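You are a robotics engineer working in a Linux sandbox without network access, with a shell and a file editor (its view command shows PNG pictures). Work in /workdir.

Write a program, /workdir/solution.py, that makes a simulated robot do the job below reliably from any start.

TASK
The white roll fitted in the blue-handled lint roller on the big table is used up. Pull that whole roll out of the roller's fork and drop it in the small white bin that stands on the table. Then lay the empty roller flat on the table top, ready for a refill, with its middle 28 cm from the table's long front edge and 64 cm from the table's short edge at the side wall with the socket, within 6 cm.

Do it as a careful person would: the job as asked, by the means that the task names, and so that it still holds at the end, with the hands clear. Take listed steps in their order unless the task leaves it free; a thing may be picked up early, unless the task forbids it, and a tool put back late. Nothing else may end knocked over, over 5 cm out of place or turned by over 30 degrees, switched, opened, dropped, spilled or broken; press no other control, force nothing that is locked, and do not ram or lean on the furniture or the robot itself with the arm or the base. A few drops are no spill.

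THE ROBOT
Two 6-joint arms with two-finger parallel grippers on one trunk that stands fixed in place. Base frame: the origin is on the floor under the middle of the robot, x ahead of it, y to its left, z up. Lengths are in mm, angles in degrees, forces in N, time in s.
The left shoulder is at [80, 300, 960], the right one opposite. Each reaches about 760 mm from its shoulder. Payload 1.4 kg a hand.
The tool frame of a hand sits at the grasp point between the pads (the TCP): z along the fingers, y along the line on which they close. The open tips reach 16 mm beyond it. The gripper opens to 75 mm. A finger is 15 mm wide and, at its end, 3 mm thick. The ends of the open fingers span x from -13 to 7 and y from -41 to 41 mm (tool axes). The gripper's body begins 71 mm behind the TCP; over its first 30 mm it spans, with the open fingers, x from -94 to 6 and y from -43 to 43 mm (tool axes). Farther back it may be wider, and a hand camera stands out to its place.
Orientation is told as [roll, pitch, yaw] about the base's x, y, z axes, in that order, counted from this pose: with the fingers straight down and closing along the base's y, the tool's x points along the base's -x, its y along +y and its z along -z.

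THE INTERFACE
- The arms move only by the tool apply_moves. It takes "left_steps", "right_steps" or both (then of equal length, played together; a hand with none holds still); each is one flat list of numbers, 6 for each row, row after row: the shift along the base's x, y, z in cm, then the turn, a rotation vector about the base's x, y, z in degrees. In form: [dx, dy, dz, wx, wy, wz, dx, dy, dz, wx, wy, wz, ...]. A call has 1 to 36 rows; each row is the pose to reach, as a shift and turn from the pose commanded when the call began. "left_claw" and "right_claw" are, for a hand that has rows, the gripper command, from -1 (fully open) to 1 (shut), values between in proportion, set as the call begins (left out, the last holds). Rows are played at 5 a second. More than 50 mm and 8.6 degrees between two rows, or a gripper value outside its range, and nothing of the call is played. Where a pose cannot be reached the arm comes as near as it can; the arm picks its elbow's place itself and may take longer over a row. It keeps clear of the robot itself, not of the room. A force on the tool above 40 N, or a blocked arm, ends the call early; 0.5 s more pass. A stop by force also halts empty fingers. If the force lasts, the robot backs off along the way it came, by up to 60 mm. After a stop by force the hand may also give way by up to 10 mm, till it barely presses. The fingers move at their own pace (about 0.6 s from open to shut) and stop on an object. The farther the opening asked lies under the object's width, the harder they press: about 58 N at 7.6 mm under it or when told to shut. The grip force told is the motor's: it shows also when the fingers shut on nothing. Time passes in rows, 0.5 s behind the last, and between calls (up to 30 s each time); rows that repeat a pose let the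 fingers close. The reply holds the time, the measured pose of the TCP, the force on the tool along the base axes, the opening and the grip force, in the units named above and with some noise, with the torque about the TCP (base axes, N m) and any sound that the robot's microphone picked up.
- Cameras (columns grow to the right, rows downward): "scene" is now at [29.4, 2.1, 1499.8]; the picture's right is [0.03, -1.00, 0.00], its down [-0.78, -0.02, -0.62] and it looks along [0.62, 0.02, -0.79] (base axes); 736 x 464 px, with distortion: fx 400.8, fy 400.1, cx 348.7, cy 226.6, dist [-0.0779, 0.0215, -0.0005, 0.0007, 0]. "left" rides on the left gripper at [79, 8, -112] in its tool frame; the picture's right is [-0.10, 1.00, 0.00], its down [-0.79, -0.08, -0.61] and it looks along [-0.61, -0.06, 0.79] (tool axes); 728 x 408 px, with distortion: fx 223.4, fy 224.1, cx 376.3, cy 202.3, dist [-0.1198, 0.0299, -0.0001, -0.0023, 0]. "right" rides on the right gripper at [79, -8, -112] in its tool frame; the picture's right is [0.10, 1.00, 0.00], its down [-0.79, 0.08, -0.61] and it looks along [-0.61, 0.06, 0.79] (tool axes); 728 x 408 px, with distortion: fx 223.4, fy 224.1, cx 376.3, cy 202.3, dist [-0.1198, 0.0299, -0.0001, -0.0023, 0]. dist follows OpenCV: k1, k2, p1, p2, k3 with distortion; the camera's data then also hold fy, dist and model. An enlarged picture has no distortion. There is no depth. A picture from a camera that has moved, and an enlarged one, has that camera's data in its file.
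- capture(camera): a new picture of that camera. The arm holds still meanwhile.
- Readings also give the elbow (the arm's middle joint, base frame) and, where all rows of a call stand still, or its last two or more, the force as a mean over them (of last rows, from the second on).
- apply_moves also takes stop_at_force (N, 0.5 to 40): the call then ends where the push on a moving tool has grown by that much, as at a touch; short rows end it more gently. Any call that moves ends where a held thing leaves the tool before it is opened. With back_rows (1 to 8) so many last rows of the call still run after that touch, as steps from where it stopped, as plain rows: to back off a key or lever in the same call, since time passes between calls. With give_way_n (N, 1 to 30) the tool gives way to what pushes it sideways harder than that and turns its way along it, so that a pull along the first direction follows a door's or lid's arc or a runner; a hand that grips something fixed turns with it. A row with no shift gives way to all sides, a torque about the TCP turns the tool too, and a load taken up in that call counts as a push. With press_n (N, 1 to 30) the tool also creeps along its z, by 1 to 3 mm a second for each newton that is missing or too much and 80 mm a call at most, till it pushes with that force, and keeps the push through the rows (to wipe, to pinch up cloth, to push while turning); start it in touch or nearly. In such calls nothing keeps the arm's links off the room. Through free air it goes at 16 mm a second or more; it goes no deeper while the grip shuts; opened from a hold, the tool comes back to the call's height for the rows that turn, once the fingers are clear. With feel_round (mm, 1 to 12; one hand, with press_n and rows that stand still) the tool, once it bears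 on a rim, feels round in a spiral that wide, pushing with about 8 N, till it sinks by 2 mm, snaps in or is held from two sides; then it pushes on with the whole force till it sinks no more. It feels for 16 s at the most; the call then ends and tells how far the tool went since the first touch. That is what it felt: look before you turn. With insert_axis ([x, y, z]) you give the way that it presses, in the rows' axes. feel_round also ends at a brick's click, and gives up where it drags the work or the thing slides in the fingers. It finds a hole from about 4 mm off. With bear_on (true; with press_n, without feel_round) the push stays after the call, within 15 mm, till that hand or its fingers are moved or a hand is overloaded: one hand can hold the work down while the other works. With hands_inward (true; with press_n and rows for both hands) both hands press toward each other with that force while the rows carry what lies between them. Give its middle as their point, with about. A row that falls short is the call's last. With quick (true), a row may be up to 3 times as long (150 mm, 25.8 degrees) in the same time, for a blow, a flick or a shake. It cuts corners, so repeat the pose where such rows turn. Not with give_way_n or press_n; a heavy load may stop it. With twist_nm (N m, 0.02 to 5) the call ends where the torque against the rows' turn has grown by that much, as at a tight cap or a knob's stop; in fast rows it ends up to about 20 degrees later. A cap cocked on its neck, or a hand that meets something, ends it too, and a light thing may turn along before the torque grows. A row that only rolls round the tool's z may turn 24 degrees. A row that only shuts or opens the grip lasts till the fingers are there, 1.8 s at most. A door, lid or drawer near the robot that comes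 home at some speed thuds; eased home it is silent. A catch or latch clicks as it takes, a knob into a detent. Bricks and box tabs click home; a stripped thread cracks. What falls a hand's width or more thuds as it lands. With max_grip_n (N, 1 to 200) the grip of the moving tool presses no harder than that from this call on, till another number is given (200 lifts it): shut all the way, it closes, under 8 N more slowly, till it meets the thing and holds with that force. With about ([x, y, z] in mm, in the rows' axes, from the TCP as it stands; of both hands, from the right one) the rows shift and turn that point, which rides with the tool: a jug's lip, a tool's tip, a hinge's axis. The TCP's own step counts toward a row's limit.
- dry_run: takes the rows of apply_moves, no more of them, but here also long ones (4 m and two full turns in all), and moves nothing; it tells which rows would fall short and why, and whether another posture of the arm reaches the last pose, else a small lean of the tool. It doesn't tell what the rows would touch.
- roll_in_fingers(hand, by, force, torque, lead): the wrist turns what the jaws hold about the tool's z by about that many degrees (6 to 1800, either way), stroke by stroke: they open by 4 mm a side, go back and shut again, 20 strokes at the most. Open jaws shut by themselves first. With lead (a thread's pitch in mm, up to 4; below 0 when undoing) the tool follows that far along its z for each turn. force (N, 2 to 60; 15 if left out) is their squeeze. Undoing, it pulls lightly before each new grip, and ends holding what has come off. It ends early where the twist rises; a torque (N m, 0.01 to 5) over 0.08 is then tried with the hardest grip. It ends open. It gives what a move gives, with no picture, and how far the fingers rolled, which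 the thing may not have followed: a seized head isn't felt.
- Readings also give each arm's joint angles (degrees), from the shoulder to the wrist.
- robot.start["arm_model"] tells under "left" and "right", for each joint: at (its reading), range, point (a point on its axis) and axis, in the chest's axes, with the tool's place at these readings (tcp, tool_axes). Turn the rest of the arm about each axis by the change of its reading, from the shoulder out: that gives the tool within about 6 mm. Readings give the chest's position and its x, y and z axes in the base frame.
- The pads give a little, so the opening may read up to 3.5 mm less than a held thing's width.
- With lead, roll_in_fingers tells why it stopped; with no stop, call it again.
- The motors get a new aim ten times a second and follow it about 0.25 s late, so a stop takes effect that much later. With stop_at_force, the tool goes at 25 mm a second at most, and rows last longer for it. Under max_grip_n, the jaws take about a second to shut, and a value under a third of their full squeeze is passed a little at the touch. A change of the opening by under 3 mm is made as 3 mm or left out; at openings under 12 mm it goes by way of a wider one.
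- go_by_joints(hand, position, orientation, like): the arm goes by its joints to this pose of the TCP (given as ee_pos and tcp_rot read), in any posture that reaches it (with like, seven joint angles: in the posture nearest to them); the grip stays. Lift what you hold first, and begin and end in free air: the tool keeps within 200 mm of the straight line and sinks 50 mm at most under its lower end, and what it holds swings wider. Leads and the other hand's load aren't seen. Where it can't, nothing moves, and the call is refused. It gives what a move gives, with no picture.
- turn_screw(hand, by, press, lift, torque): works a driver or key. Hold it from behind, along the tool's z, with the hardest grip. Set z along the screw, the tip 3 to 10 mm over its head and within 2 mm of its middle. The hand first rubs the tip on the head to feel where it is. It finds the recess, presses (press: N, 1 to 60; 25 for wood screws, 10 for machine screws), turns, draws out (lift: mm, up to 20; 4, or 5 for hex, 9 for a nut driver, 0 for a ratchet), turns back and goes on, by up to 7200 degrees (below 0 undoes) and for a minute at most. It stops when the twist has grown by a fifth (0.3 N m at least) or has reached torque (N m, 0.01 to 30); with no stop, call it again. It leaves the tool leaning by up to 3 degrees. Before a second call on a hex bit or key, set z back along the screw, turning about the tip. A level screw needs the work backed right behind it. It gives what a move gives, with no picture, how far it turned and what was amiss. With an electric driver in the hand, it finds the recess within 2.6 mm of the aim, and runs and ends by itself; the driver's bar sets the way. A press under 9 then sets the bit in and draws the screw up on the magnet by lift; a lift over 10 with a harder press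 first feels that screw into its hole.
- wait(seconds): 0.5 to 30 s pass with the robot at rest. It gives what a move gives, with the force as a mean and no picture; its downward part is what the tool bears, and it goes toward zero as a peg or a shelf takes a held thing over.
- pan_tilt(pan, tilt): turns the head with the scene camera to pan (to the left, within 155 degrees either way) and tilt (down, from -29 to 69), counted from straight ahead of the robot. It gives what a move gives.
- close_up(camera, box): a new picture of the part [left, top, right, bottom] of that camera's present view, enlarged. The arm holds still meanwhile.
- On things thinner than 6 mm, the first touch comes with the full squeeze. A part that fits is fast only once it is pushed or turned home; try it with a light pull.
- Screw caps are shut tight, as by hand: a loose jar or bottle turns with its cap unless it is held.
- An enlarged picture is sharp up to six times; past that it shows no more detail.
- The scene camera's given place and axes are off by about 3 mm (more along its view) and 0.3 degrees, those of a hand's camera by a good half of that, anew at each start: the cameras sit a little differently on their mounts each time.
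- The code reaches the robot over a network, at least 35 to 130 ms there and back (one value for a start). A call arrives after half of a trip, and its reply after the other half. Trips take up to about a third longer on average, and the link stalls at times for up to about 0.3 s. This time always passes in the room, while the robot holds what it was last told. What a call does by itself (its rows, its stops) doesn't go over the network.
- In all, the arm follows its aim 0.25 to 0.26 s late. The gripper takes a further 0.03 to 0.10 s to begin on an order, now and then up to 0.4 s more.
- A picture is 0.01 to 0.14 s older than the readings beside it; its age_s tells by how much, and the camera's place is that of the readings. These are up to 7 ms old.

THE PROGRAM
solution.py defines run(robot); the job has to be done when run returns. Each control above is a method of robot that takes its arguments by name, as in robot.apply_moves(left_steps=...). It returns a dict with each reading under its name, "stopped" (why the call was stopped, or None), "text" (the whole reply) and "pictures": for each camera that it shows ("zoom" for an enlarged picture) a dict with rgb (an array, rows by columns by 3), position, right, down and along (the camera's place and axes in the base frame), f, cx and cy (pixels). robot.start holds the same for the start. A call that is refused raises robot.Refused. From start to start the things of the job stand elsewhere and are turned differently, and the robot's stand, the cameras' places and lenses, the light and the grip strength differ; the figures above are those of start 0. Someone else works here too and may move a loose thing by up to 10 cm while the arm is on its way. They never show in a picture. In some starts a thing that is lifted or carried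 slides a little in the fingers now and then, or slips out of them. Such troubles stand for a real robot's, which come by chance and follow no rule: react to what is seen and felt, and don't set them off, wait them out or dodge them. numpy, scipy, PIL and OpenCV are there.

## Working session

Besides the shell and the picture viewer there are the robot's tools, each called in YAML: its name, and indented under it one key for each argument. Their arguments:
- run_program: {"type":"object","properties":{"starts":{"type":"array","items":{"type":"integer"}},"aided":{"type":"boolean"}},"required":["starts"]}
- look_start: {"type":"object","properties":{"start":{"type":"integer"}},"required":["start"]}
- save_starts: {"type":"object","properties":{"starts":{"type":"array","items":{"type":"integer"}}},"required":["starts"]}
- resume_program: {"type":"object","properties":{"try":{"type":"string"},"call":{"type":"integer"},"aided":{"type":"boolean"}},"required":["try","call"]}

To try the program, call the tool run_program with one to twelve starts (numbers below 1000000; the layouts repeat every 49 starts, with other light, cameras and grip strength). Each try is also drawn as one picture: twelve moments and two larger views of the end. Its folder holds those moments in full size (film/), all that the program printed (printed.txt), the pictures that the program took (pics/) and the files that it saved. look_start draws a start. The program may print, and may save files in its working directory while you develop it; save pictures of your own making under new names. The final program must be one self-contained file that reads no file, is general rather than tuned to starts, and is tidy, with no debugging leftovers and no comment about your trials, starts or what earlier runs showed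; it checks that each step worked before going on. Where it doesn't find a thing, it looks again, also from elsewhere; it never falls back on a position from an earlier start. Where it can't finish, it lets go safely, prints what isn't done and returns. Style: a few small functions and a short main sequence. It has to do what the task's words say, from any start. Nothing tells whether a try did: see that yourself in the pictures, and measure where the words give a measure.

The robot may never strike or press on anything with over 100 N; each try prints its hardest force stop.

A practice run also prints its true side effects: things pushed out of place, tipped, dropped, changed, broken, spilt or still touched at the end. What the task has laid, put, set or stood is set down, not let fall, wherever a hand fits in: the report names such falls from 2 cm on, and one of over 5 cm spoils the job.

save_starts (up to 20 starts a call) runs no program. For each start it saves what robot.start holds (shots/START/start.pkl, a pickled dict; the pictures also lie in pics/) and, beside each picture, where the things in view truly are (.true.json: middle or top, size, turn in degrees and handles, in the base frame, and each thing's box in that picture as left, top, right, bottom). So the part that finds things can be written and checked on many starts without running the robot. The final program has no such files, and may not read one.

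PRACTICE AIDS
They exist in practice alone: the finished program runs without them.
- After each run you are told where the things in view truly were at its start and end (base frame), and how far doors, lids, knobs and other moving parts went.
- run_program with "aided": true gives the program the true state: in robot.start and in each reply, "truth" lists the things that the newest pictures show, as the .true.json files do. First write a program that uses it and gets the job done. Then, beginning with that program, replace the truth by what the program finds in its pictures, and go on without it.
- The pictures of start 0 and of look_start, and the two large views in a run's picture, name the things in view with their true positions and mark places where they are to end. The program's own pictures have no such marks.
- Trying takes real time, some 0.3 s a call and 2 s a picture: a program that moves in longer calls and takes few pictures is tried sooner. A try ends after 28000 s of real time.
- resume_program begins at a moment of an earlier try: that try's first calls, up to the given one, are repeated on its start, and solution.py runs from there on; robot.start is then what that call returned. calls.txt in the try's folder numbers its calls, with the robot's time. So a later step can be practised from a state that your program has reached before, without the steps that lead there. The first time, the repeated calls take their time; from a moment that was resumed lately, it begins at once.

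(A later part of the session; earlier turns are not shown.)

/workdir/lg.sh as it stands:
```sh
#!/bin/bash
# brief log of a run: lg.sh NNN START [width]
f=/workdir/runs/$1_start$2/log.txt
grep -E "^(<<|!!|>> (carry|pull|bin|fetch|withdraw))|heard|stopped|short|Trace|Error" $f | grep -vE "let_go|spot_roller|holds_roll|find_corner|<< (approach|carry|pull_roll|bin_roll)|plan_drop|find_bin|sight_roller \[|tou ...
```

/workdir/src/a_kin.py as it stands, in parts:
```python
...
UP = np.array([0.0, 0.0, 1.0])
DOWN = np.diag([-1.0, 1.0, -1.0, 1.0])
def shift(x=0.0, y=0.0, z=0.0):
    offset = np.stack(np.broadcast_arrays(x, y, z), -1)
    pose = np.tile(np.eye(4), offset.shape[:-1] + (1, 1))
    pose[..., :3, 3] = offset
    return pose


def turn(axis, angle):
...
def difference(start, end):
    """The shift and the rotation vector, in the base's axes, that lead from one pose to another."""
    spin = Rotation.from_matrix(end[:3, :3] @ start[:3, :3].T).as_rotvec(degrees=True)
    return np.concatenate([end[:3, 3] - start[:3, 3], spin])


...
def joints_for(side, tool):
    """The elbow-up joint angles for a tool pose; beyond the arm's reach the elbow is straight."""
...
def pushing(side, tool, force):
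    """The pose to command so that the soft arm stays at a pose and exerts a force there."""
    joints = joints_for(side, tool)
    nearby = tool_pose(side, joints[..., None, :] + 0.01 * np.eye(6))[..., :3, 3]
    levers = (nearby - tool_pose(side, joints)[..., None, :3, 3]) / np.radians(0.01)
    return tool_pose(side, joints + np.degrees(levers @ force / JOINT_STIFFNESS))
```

```bash
cd /workdir && ./lg.sh 026 226 170 | head -30; grep -n "blocked" runs/026_start226/log.txt | head -3 | cut -c1-60; n=$(grep -n "blocked" runs/026_start226/log.txt | head -1 | cut -d: -f1); sed -n "$((n-50)),$((n+3))p" runs/026_start226/log.txt | cut -c1-190
```

```text
<< look Scene(rol [ 484.3  -64.8 -151.4] loaded True mid [420.3 -99.8] bin [ 626. -276.] goal [552.3  -7.6] binned False loose None)
<< plan_to_work_place Carry(right grasp [ 70.   0.  16. 180.   0.  -0.] to mid [400. -30.] hd 120 n 15)
>> carry []
<< look Scene(rol [440.  -89.5 123.9] loaded True mid [399.3 -28.9] bin [ 626. -276.] goal [552.3  -7.6] binned False loose None)
<< plan_to_work_place None
>> pull_roll []
  #92 110.0 l gap 17.9 stopped in row 2 (left hand): the arm was blocked (hand on something outside); the commanded pose is now the measured one ['stopped in row 2 (left 
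!! pull_roll Trouble('stopped in row 2 (left hand): the arm was blocked (hand on something outside); the commanded pose is now the measured one')
<< look Scene(rol [439.2 -89.3 123.8] loaded True mid [398.5 -28.7] bin [ 628. -276.] goal [552.3  -7.6] binned False loose None)
<< plan_to_work_place None
>> pull_roll []
  #154 188.0 l gap 17.9 stopped in row 2 (left hand): the arm was blocked (hand on something outside); the commanded pose is now the measured one ['stopped in row 2 (left
!! pull_roll Trouble('stopped in row 2 (left hand): the arm was blocked (hand on something outside); the commanded pose is now the measured one')
<< look Scene(rol [439.  -89.8 123.5] loaded True mid [398.8 -28.9] bin [ 626. -276.] goal [552.3  -7.6] binned False loose None)
<< plan_to_work_place None
>> pull_roll []
  #215 264.9 l gap 17.9 stopped in row 2 (left hand): the arm was blocked; the commanded pose is now the measured one ['stopped in row 2 (left hand): the arm was blocked;
!! pull_roll Trouble('stopped in row 2 (left hand): the arm was blocked; the commanded pose is now the measured one')
<< look Scene(rol [438.3 -87.9 123. ] loaded True mid [398.5 -26.7] bin [ 628. -276.] goal [552.3  -7.6] binned False loose None)
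<< plan_to_work_place None
>> pull_roll []
  #278 344.5 l gap 17.9 stopped in row 2 (left hand): the arm was blocked (hand on something outside); the commanded pose is now the measured one ['stopped in row 2 (left
!! pull_roll Trouble('stopped in row 2 (left hand): the arm was blocked (hand on something outside); the commanded pose is now the measured one')
<< look Scene(rol [439.2 -89.4 122.8] loaded True mid [399.7 -28.1] bin [ 628. -276.] goal [552.3  -7.6] binned False loose None)
<< plan_to_work_place None
>> pull_roll []
  #339 420.2 l gap 17.9 stopped in row 2 (left hand): the arm was blocked; the commanded pose is now the measured one ['stopped in row 2 (left hand): the arm was blocked;
!! pull_roll Trouble('stopped in row 2 (left hand): the arm was blocked; the commanded pose is now the measured one')
<< look Scene(rol [435.9 -85.7 122.8] loaded True mid [396.3 -24.4] bin [ 626. -276.] goal [552.3  -7.6] binned False loose None)
<< plan_to_work_place None
130:  #92 110.0 l 2 [-9.9 10.3 -6.5  2.1  2.   0. ] -> [392.
131:!! pull_roll Trouble('stopped in row 2 (left hand): the 
216:  #154 188.0 l 2 [-9.9 10.3 -5.8  2.1  1.9  0. ] -> [392
  #51 -1.0 capture {'camera': 'left'}
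<< sight_roller [ 437.  -110.6  775.6   -1.2    2.7  122.3] 0.0s
  #52 67.9 l 2 [ -0.6   1.6 -29.5  -0.1   0.7   0.5] -> [391.3 -42.3 803.4] [  2.2 -39.5 -59.2] F [-3.   3.8  2.9] gap 39.9  
  #53 68.7 l 1 [ 1.4 -0.1  1.1 -0.3  0.2  0.1] -> [392.5 -41.4 803.7] [  1.9 -39.6 -59. ] F [-2.5  1.5  2.1] gap 39.9  
  #54 69.5 l 1 [ 0.2 -0.1 -4.   0.   0.   0. ] -> [391.3 -40.3 797.3] [  1.7 -39.  -58.9] F [-3.1  2.   1.9] gap 39.9  
  #55 70.3 l 1 [ 0.2 -0.1 -4.   0.   0.   0. ] -> [392.4 -41.4 795.3] [  1.8 -39.4 -58.9] F [-2.1  1.4  2.4] gap 39.9  
  #56 71.1 l 1 [ 0.2 -0.1 -4.   0.   0.   0. ] -> [392.6 -41.3 791.1] [  1.8 -39.3 -58.9] F [-1.5 -0.1  1.8] gap 39.9  
  #57 71.9 l 1 [ 0.2 -0.1 -4.   0.   0.   0. ] -> [393.9 -42.4 789.3] [  1.9 -39.6 -59. ] F [-2.   1.4  2.6] gap 39.9  
  #58 72.7 l 1 [ 0.2 -0.1 -4.   0.   0.   0. ] -> [393.9 -42.5 788.8] [  1.9 -39.6 -59. ] F [-3.2  2.8  5.6] gap 39.9  
  #59 73.5 l 1 [-0.4  0.3 10.   0.   0.   0. ] -> [393.9 -42.6 790. ] [  1.9 -39.6 -59. ] F [ 0.7 -1.8 -0.9] gap 39.9  
<< touch_down 0.0 0.0s
<< approach None 0.3s
  #60 75.3 l 5 [0. 0. 0. 0. 0. 0.] -> [394.2 -42.3 789.9] [  1.9 -39.6 -58.9] F [ 0.5 -0.1  0.4] gap 17.9  
  #61 77.7 l 9 [-36.   36.4 -45.2   8.5   8.    0.2] -> [391.3 -41.9 786.7] [  1.5 -39.1 -58.7] F [ 1.4 -0.9  8.3] gap 17.9  
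>> approach ['right']
  #62 79.5 r 5 [0. 0. 0. 0. 0. 0.] -> [ 298.4 -538.4  941. ] [ -0.2  -9.6 -45.2] F [ 3.1 -2.8  1.3] gap 52.4  
  #63 83.8 r 18 [173.3 416.8  25.7  17.   -4.9  82. ] -> [ 474.7 -122.8  971.3] [ 15.7 -14.1  34.1] F [-12.3  -3.7  -5.1] gap 52.4  
  #64 85.2 r 4 [  -8.4   -2.7 -104.    -4.2   12.9   -0. ] -> [ 466.5 -123.3  867. ] [19.5 -1.3 33.9] F [ 1.4 -0.4 -0.6] gap 52.4  
  #65 -1.0 capture {'camera': 'scene'}
<< find_bin None 0.1s
  #66 -1.0 capture {'camera': 'right'}
<< sight_roller [445.6 -84.5 763.4  -0.3   0.6 122.4] 0.0s
  #67 86.5 r 2 [ -8.4  18.4 -33.4  -0.6   0.8  -1.5] -> [ 455.7 -106.9  833.6] [19.8  0.8 32.4] F [-6.3 -2.1  0.5] gap 52.4  
  #68 87.3 r 1 [ 1.9  1.6 -0.   0.2 -0.9  0. ] -> [ 457.5 -106.   830.2] [19.7  0.3 32.4] F [ 1.1  0.5 -0.4] gap 52.4  
  #69 88.0 r 1 [ 0.5  0.9  2.7  0.1 -0.6  0. ] -> [ 456.3 -106.2  827.9] [19.6  0.3 32.4] F [ 7.7  2.1 -0.5] gap 52.4  
  #70 88.9 r 1 [ 1.4  1.   4.5  0.1 -0.5  0. ] -> [ 459.3 -104.   834.3] [19.3 -0.7 32.3] F [10.5  3.4 -1.6] gap 52.4  
  #71 -1.0 capture {'camera': 'right'}
<< sight_roller [443.2 -83.  765.1  -0.7   0.2 121.8] 0.1s
  #72 90.1 r 2 [-11.3  12.2 -28.3   0.4   0.3  -0.5] -> [446.8 -93.7 804.2] [19.7  0.  32.3] F [ 8.5  2.  -0.7] gap 52.4  
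  #73 90.9 r 1 [ 1.   1.5  1.5  0.4 -0.4 -0.4] -> [447.4 -92.6 804.7] [19.6 -0.5 31.6] F [ 0.2  0.3 -0.6] gap 52.4  
  #74 91.7 r 1 [-1.   1.7 -4.   0.   0.   0. ] -> [447.9 -90.8 803.5] [19.5 -0.9 31.6] F [ 3.7  0.6 -1.1] gap 52.4  
  #75 92.5 r 1 [-1.   1.7 -4.   0.   0.   0. ] -> [446.9 -88.9 799.6] [19.5 -0.9 31.6] F [3.9 2.  1.6] gap 52.4  
  #76 93.3 r 1 [-1.   1.7 -4.   0.   0.   0. ] -> [446.2 -86.9 797. ] [19.5 -1.1 31.6] F [ 4.5  0.2 -1.3] gap 52.4  
  #77 94.1 r 1 [-1.   1.7 -4.   0.   0.   0. ] -> [445.1 -85.1 793.1] [19.4 -1.1 31.6] F [ 4.1  1.7 -0.7] gap 52.4  
  #78 94.9 r 1 [-1.   1.7 -4.   0.   0.   0. ] -> [444.8 -83.3 790.6] [19.4 -1.4 31.7] F [3.6 1.4 0.1] gap 52.4  
  #79 95.9 r 1 [-1.   1.7 -4.   0.   0.   0. ] -> [444.  -81.6 787.6] [19.4 -1.5 31.6] F [-3.  -2.7  1.1] gap 52.4  
  #80 96.7 r 1 [-1.   1.7 -4.   0.   0.   0. ] -> [444.  -79.7 786.3] [19.3 -1.7 31.6] F [5.  0.1 0.2] gap 52.8  
  #81 97.5 r 1 [-1.   1.7 -4.   0.   0.   0. ] -> [444.3 -79.4 785.8] [19.3 -1.8 31.5] F [6.1 0.5 2.4] gap 52.4  
  #82 98.3 r 1 [-1.   1.7 -4.   0.   0.   0. ] -> [444.3 -79.  785.4] [19.3 -1.7 31.2] F [ 2.2 -1.7  3.3] gap 52.4  
  #83 99.1 r 1 [-1.   1.7 -4.   0.   0.   0. ] -> [444.6 -78.5 785.4] [19.1 -1.8 30.9] F [10.7  1.1  5.1] gap 52.4  
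  #84 99.9 r 1 [ 2.5 -4.3 10.   0.   0.   0. ] -> [444.1 -79.7 786. ] [19.2 -1.7 31. ] F [ 1.3 -0.8  1.8] gap 52.4  
<< touch_down -4.6 0.0s
<< approach None 0.3s
  #85 101.7 r 5 [0. 0. 0. 0. 0. 0.] -> [442.8 -77.2 786.7] [19.9 -1.8 31. ] F [3.8 0.8 3.1] gap 38.4  
  #86 103.3 l 5 [-21.4  20.4 -20.    4.4   4.3   0.3] -> [389.2 -41.1 784.4] [  1.1 -38.6 -58.4] F [-0.4  1.1 12.6] gap 17.9  
  #87 104.6 r 3 [ 8.4 -5.5 16.   0.1 -1.4 -1. ] -> [444.5 -80.3 788. ] [19.9 -1.7 30.8] F [10.   4.4 -3.8] gap 38.4  
  #88 105.8 l 3 [-9.7 10.  -7.9  2.1  2.   0.1] -> [387.8 -41.6 783.7] [  1.1 -38.6 -58.5] F [-1.4  0.4 15.6] gap 17.9  
  #89 106.6 r 1 [ 3.1 -2.3  5.6 -0.1 -0.6 -0.3] -> [443.7 -81.2 787.9] [19.8 -1.4 30.8] F [-11.4  -2.8  -4.9] gap 38.4  
  #90 107.6 l 2 [-9.8 10.1 -7.2  2.1  2.   0.1] -> [387.6 -40.2 782.5] [  0.9 -38.4 -58.3] F [-0.3  0.5 16.9] gap 17.9  
  #91 108.4 r 1 [ 3.1 -2.4  5.7 -0.1 -0.6 -0.3] -> [444.3 -81.4 788.9] [19.8 -1.6 30.8] F [ 3.8  4.6 -6.8] gap 38.4  
  #92 110.0 l 2 [-9.9 10.3 -6.5  2.1  2.   0. ] -> [392.2 -43.4 789. ] [  1.7 -39.7 -58.8] F [-0.6  0.8  4. ] gap 17.9 stopped in row 2 (left hand): the arm was blocked (hand on something ou
!! pull_roll Trouble('stopped in row 2 (left hand): the arm was blocked (hand on something outside); the commanded pose is now the measured one')
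  #93 110.8 r 1 [0. 0. 0. 0. 0. 0.] -> [443.2 -80.  787.3] [19.9 -1.5 30.9] F [ 0.6  0.5 -1.3] gap 38.4  
>> let_go ['right']
```

View /workdir/runs/026_start226/film.png

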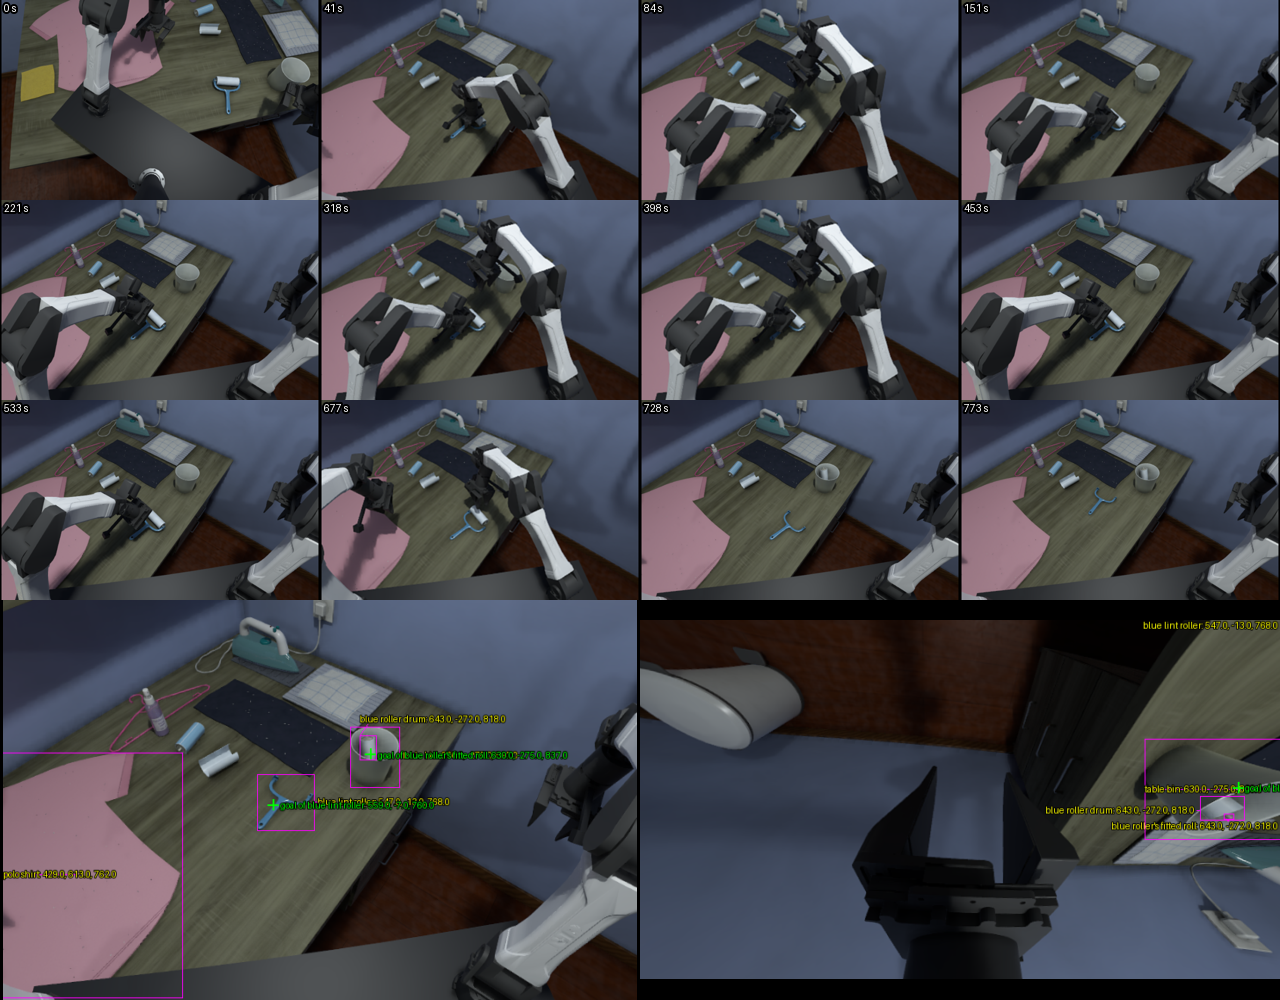

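```bash
cd /workdir && cat > t9.py <<'PY'
import re,glob,sys
exec(''.join(open(f'src/{n}.py').read()+'\n' for n in ('a_kin','b_see','c_plan')))
np.set_printoptions(precision=1,suppress=True,linewidth=200)
def arrs(l): return [np.array(x.split(),float) for x in re.findall(r'\[([-\d. e+]+)\]',l)]
def pose(p,r): return shift(*p)@turn('z',r[2])@turn('y',r[1])@turn('x',r[0])@DOWN
for f in sorted(glob.glob('runs/02[0-9]_start*/log.txt')):
    t=open(f).read()
    for blk in t.split('>> pull_roll')[1:]:
        blk=re.split(r'(?:<<|!!) pull_roll',blk)[0]
        L=blk.split('\n')
        idx=[i for i,l in enumerate(L) if l.startswith('<< approach')]
        if len(idx)<2: continue
        pre=[l for l in L[:idx[1]] if re.match(r'  #\d+ [\d.]+ l ',l)]
        a=arrs(pre[-1]); held=pose(a[1],a[2])
        post=L[idx[1]+2:]
        n=0; res='?'
        for l in post:
            if re.match(r'  #\d+ [\d.]+ l ',l): n+=1; last=l
            if 'blocked' in l: res='BLOCKED'; break
            if 'pop' in l: res='pop'; break
        force=2+2*n; press=min(10+1.2*force,28)
        cmd=pushing('left',held,-press*UP); a=arrs(last); now=pose(a[1],a[2])
        dq=joints_for('left',cmd)-joints_for('left',now)
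        print(f[5:-8],res,'pull',force,'press %.1f'%press,'at',held[:2,3],'dq',dq,'d %.0f %.0f'%(np.linalg.norm(difference(now,cmd)[:3]),np.linalg.norm(difference(now,cmd)[3:])),'Fz',a[3][2])
PY
python3 t9.py
```

```text
020_start10 pop pull 14 press 26.8 at [356.1  51.7] dq [-0.1  6.3  4.4 13.8  5.   0. ] d 130 25 Fz 22.0
020_start29 pop pull 14 press 26.8 at [299.6 241.9] dq [-0.1  4.   2.7  2.4 10.   0.3] d 60 14 Fz 23.5
020_start37 pop pull 16 press 28.0 at [493.7 141. ] dq [ 0.   7.9  4.7 -2.2 10.3  0.6] d 103 15 Fz 27.0
020_start4 pop pull 14 press 26.8 at [445.2  69.2] dq [-0.   7.5  4.8 10.3  8.   0.1] d 132 24 Fz 24.1
021_start51 pop pull 14 press 26.8 at [464.9 112.5] dq [-0.1  7.5  4.1 -0.3 10.1 -0. ] d 97 15 Fz 24.7
021_start69 pop pull 14 press 26.8 at [397.7 112. ] dq [-0.   6.4  4.   0.7 10.4  0.8] d 86 15 Fz 25.0
021_start70 pop pull 14 press 26.8 at [319.6 110.3] dq [ 0.2  5.3  4.  11.5  7.2  0.1] d 109 22 Fz 20.3
021_start82 pop pull 14 press 26.8 at [302.5 153.4] dq [ 0.2  4.5  3.5  9.1  8.3 -0.3] d 91 19 Fz 22.3
021_start91 pop pull 16 press 28.0 at [369.4 217.8] dq [0.1 5.4 3.4 1.6 9.7 0.2] d 72 14 Fz 25.5
021_start92 pop pull 12 press 24.4 at [335.1 107.2] dq [-0.   5.   3.5  9.3  6.7 -0. ] d 96 19 Fz 21.6
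022_start55 pop pull 16 press 28.0 at [436.9 142.4] dq [-0.   7.3  3.7 -2.1  9.4  0.1] d 84 13 Fz 25.0
022_start57 pop pull 16 press 28.0 at [351.1 104.9] dq [-0.1  5.9  3.8  0.9 10.   0.3] d 78 15 Fz 25.1
022_start58 pop pull 12 press 24.4 at [381.8 114.5] dq [-0.   5.9  3.  10.6  6.8 -0.5] d 103 21 Fz 21.3
022_start60 pop pull 14 press 26.8 at [355.8 141.9] dq [-0.   5.   4.3 12.9  7.7  0.4] d 117 24 Fz 21.6
022_start61 pop pull 14 press 26.8 at [362.8  57.6] dq [0.1 6.5 3.7 4.8 9.9 0.5] d 96 18 Fz 24.1
023_start55 pop pull 14 press 26.8 at [426.7 152.4] dq [ 0.   6.7  3.7 -2.2  9.4 -0.1] d 79 12 Fz 24.5
023_start58 pop pull 12 press 24.4 at [385.3 112.5] dq [ 0.1  5.9  3.5  9.9  6.5 -0.2] d 104 20 Fz 22.0
023_start60 pop pull 12 press 24.4 at [356.5 147.1] dq [ 0.2  4.8  4.  11.2  6.2  0.3] d 105 21 Fz 20.2
023_start61 pop pull 16 press 28.0 at [365.5  71.5] dq [ 0.   6.5  4.   3.6 10.6  1. ] d 94 18 Fz 24.0
024_start101 pop pull 16 press 28.0 at [349.9 178.5] dq [-0.1  5.3  3.3 -4.5 10.1  0. ] d 59 11 Fz 26.3
024_start103 pop pull 16 press 28.0 at [359. 109.] dq [ 0.1  6.4  3.6 -2.1 10.3 -0.2] d 74 13 Fz 27.1
024_start105 pop pull 14 press 26.8 at [404.9  68.3] dq [ 0.1  6.9  4.6 10.2  7.7  0.4] d 123 23 Fz 23.6
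024_start111 pop pull 18 press 28.0 at [355.4  39.4] dq [-0.2  7.1  3.6  1.3 10.4 -0.1] d 90 16 Fz 26.4
024_start112 pop pull 14 press 26.8 at [328.4 165.8] dq [ 0.   5.1  3.   8.   8.7 -0.2] d 87 18 Fz 23.1
024_start113 pop pull 14 press 26.8 at [477.3 171.1] dq [ 0.1  7.6  3.6 -1.8 10.2  0.8] d 91 14 Fz 24.5
024_start98 pop pull 12 press 24.4 at [419.8 223.1] dq [-0.2  5.9  2.9 -4.1  9.4 -0.1] d 65 10 Fz 23.0
024_start99 pop pull 14 press 26.8 at [317.7 229.9] dq [ 0.1  4.3  2.8  3.  10.3  0. ] d 65 14 Fz 24.9
025_start163 pop pull 14 press 26.8 at [360.7 138.5] dq [0.1 5.7 3.9 8.5 8.4 0.4] d 101 20 Fz 23.2
025_start164 pop pull 14 press 26.8 at [371.1 131.8] dq [-0.1  5.9  3.   0.3 10.3  0.4] d 73 14 Fz 24.1
025_start165 pop pull 12 press 24.4 at [354.3 164.2] dq [-0.   5.1  2.5 -2.2  9.7 -0.3] d 58 11 Fz 23.4
025_start166 pop pull 14 press 26.8 at [446.1 167.8] dq [-0.   7.3  3.5 -5.3  9.  -0.4] d 79 10 Fz 25.8
025_start169 pop pull 16 press 28.0 at [402.  179.9] dq [-0.2  6.6  3.1 -4.6  9.9 -0.2] d 69 11 Fz 26.0
025_start170 pop pull 16 press 28.0 at [355.2 145.2] dq [-0.1  5.9  3.2 -3.  10.4 -0.3] d 66 12 Fz 26.9
025_start171 pop pull 14 press 26.8 at [439.   19.8] dq [-0.1  7.8  5.5 10.7  7.1  0.6] d 143 25 Fz 24.4
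025_start172 pop pull 12 press 24.4 at [381.    0.3] dq [ 0.1  6.9  4.3 14.6  2.8 -0.1] d 140 26 Fz 22.9
025_start173 pop pull 12 press 24.4 at [379.1  90.7] dq [ 0.   5.9  4.  12.   5.2  0.3] d 117 23 Fz 20.9
025_start174 pop pull 14 press 26.8 at [422.3 113.1] dq [-0.   7.6  3.1 -2.7  9.7 -0.9] d 83 12 Fz 27.1
026_start224 pop pull 14 press 26.8 at [462.2 161.4] dq [-0.1  7.2  3.6 -1.9 10.7  0.4] d 88 14 Fz 24.5
026_start226 BLOCKED pull 10 press 22.0 at [391.3 -41.9] dq [ 0.1  7.4  4.6 15.1  1.3  0. ] d 151 27 Fz 4.0
026_start226 BLOCKED pull 12 press 24.4 at [390.8 -43.5] dq [ 0.   8.1  5.6 15.8  1.6  0.2] d 166 30 Fz 6.5
026_start226 BLOCKED pull 8 press 19.6 at [391.6 -42.8] dq [ 0.   6.8  3.7 13.5  1.   0.2] d 135 24 Fz 2.2
026_start226 BLOCKED pull 12 press 24.4 at [388.3 -40. ] dq [-0.1  8.1  5.2 16.8  1.5  0. ] d 167 30 Fz 4.6
026_start226 BLOCKED pull 8 press 19.6 at [390.8 -40.8] dq [-0.   6.7  3.9 13.   1.4  0.1] d 133 24 Fz 5.2
026_start226 BLOCKED pull 12 press 24.4 at [387.8 -37.3] dq [-0.   7.9  5.7 15.7  1.6  0.2] d 165 29 Fz 6.4
026_start226 BLOCKED pull 12 press 24.4 at [389.6 -40.9] dq [-0.2  7.7  6.2 16.2  2.   0.2] d 171 30 Fz 4.6
026_start226 BLOCKED pull 10 press 22.0 at [394.4 -44.2] dq [-0.   7.6  4.3 14.6  1.7 -0.1] d 147 26 Fz 2.0
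026_start227 pop pull 16 press 28.0 at [437.4 153.1] dq [ 0.2  7.   4.1  2.5 10.   0.7] d 96 17 Fz 25.1
026_start228 pop pull 14 press 26.8 at [392.4 157. ] dq [-0.   6.   3.6 -3.2 10.4  0.1] d 72 12 Fz 25.3
026_start230 pop pull 16 press 28.0 at [341.  168.1] dq [ 0.1  5.4  3.1 -2.8 10.2 -0.2] d 61 12 Fz 27.4
026_start231 pop pull 16 press 28.0 at [361.7 183.1] dq [ 0.1  5.7  2.8 -4.  10.1 -0. ] d 60 11 Fz 25.8
026_start232 pop pull 14 press 26.8 at [402.2  90.3] dq [-0.   7.   4.   8.1  8.4 -0.6] d 110 21 Fz 24.7
026_start234 pop pull 14 press 26.8 at [383.8 104.1] dq [-0.1  6.2  4.2 11.9  6.7  0. ] d 120 23 Fz 23.4
```

```bash
cd /workdir && ./lg.sh 026 226 190 | tail -22; n=$(grep -n "blocked" runs/026_start226/log.txt | tail -1 | cut -d: -f1); sed -n "$((n-5)),$((n+10))p" runs/026_start226/log.txt | cut -c1-230; ./lg.sh 026 227 170
```

```text
>> pull_roll []
  #468 581.1 l gap 17.9 stopped in row 2 (left hand): the arm was blocked (hand on something outside); the commanded pose is now the measured one ['heard: pop', 'stopped in row 2 (left hand)
!! pull_roll Trouble('stopped in row 2 (left hand): the arm was blocked (hand on something outside); the commanded pose is now the measured one')
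  #483 595.1 l gap 35.7  ["left hand out of reach, approached as far as the arm can: row 1 (row 1: the arm can't take that pose from this posture; short by 0.0 mm and 3.0 degrees)"]
<< look Scene(rol [433.6 -89.1 120. ] loaded True mid [397.  -25.9] bin [ 626. -276.] goal [552.3  -7.6] binned False loose None)
<< plan_to_work_place None
>> pull_roll []
  #532 660.0 l gap 17.5 stopped in row 2 (left hand): the arm was blocked (hand on something outside); the commanded pose is now the measured one ['stopped in row 2 (left hand): the arm was 
!! pull_roll Trouble('stopped in row 2 (left hand): the arm was blocked (hand on something outside); the commanded pose is now the measured one')
<< find_roll [ 456. -102.  760.    0.    0.  115.]
<< look Scene(rol [435.1 -89.2 121. ] loaded False mid [397.4 -26.7] bin [ 626. -276.] goal [552.3  -7.6] binned False loose [ 456. -102.  760.    0.    0.  115.])
<< plan_fetch (right, [  0.   0.  16. 180.   0.  90.])
>> fetch_roll ['right']
<< sight_roll [461.6 -92.5 757.6  -0.2   0.1 115.6]
<< sight_roll [458.  -92.1 757.8  -0.4   0.1 116. ]
<< fetch_roll None
>> bin_roll ['right']
<< look Scene(rol [435.  -89.2 121.1] loaded False mid [397.4 -26.7] bin [ 628. -276.] goal [552.3  -7.6] binned True loose None)
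<< plan_to_goal Carry(left grasp [ 76.   -0.   17.4 180.   30.   -0. ] to mid [552.3  -7.6] hd 140 n 11)
>> carry []
<< look Scene(rol [601.9 -62.8 138.7] loaded False mid [547.  -14.7] bin [ 628. -276.] goal [552.3  -7.6] binned True loose None)
<< plan_to_goal None
  #528 655.9 l 2 [-9.3  9.6 -7.8  2.   1.9  0.1] -> [390.7 -43.2 784.4] [  0.7 -36.5 -60.8] F [ 2.8 -1.1 11.9] gap 17.5  
  #529 656.7 r 1 [ 2.9 -2.5  5.7 -0.1 -0.6 -0.2] -> [449.1 -94.4 792.5] [18.6  1.4 30.8] F [-3.  -0.5 -2.2] gap 38.0  
  #530 657.7 l 2 [-9.4  9.7 -7.2  2.   1.9  0.1] -> [389.6 -42.1 782.8] [  0.6 -36.3 -60.7] F [ 3.6 -2.  13.3] gap 17.5  
  #531 658.5 r 1 [ 2.8 -2.6  5.7 -0.1 -0.6 -0.2] -> [451.4 -96.3 797.6] [18.2  0.9 30.6] F [ 7.7  3.1 -2.1] gap 38.0  
  #532 660.0 l 2 [-9.5  9.8 -6.5  2.   1.9  0. ] -> [396.  -46.  789.5] [  1.3 -38.1 -60.9] F [ 1.3 -0.3  2. ] gap 17.5 stopped in row 2 (left hand): the arm was blocked (hand on something outside); the commanded pose is now the m
!! pull_roll Trouble('stopped in row 2 (left hand): the arm was blocked (hand on something outside); the commanded pose is now the measured one')
  #533 660.8 r 1 [0. 0. 0. 0. 0. 0.] -> [451.2 -96.1 796.9] [18.3  1.  30.6] F [0. 0. 0.] gap 38.0  
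  #534 661.6 r 1 [ 0.  0. -4.  0.  0.  0.] -> [452.4 -95.5 796.1] [18.2  0.7 30.6] F [3.  0.5 0. ] gap 38.0  
  #535 662.4 r 1 [ 0.  0. -4.  0.  0.  0.] -> [452.6 -95.6 794.5] [18.2  0.6 30.6] F [-3.5 -0.6  2. ] gap 38.0  
  #536 663.2 r 1 [ 0.  0. -4.  0.  0.  0.] -> [452.9 -95.4 794.1] [18.2  0.5 30.6] F [0.1 0.3 2.1] gap 38.0  
  #537 664.0 r 1 [ 0.  0. -4.  0.  0.  0.] -> [453.2 -95.2 793.9] [18.2  0.5 30.6] F [-0.6 -0.5  4.1] gap 38.0  
  #538 664.8 r 1 [ 0.  0. -4.  0.  0.  0.] -> [453.  -94.3 793.3] [18.5  0.3 30.6] F [6.3 1.2 6.6] gap 38.0  
  #539 665.6 r 1 [ 0.  0. 10.  0.  0.  0.] -> [452.3 -94.7 794.3] [18.7  0.4 30.5] F [4.  1.2 2.7] gap 38.0  
<< touch_down 7.5 0.0s
>> let_go ['right']
  #540 667.4 r 5 [0. 0. 0. 0. 0. 0.] -> [451.4 -95.5 791.1] [18.7  0.5 30.4] F [1.3 0.5 0.9] gap 52.8  
<< look Scene(rol [449.5  92.4  81.1] loaded True mid [460.8 164.5] bin [ 548. -140.] goal [553.   -9.9] binned False loose None)
<< plan_to_work_place Carry(left grasp [ 70.   0.  16. 180.   0.  -0.] to mid [430. 150.] hd 80 n 9)
>> carry []
  #26 35.8 l gap 0.0 stopped in row 5 (left hand): the held thing left the tool; the commanded pose is now the measured one ['stopped in row 5 (left hand): the held thing
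!! carry Trouble('stopped in row 5 (left hand): the held thing left the tool; the commanded pose is now the measured one')
<< look Scene(rol [444.6  93.   81.1] loaded True mid [455.9 165.1] bin [ 548. -140.] goal [553.   -9.9] binned False loose None)
<< plan_to_work_place Carry(left grasp [ 70.   0.  16. 180.   0.  -0.] to mid [430. 150.] hd 80 n 9)
>> carry []
<< look Scene(rol [422.7  75.7  81.7] loaded True mid [433.3 147.9] bin [ 548. -140.] goal [553.   -9.9] binned False loose None)
<< plan_to_work_place None
>> pull_roll []
  #131 163.3 r gap 38.1  ['heard: pop']
>> bin_roll ['right']
<< look Scene(rol [417.1  74.   81.7] loaded False mid [427.6 146.2] bin [ 548. -140.] goal [553.   -9.9] binned True loose None)
<< plan_to_goal Carry(right grasp [   9.1  -57.1   17.4  180.    30.  -172. ] to mid [553.   -9.9] hd -50 n 22)
>> carry []
<< look Scene(rol [505.8  58.6 -50.9] loaded False mid [551.8   1.9] bin [ 548. -138.] goal [553.   -9.9] binned True loose None)
<< plan_to_goal None
```

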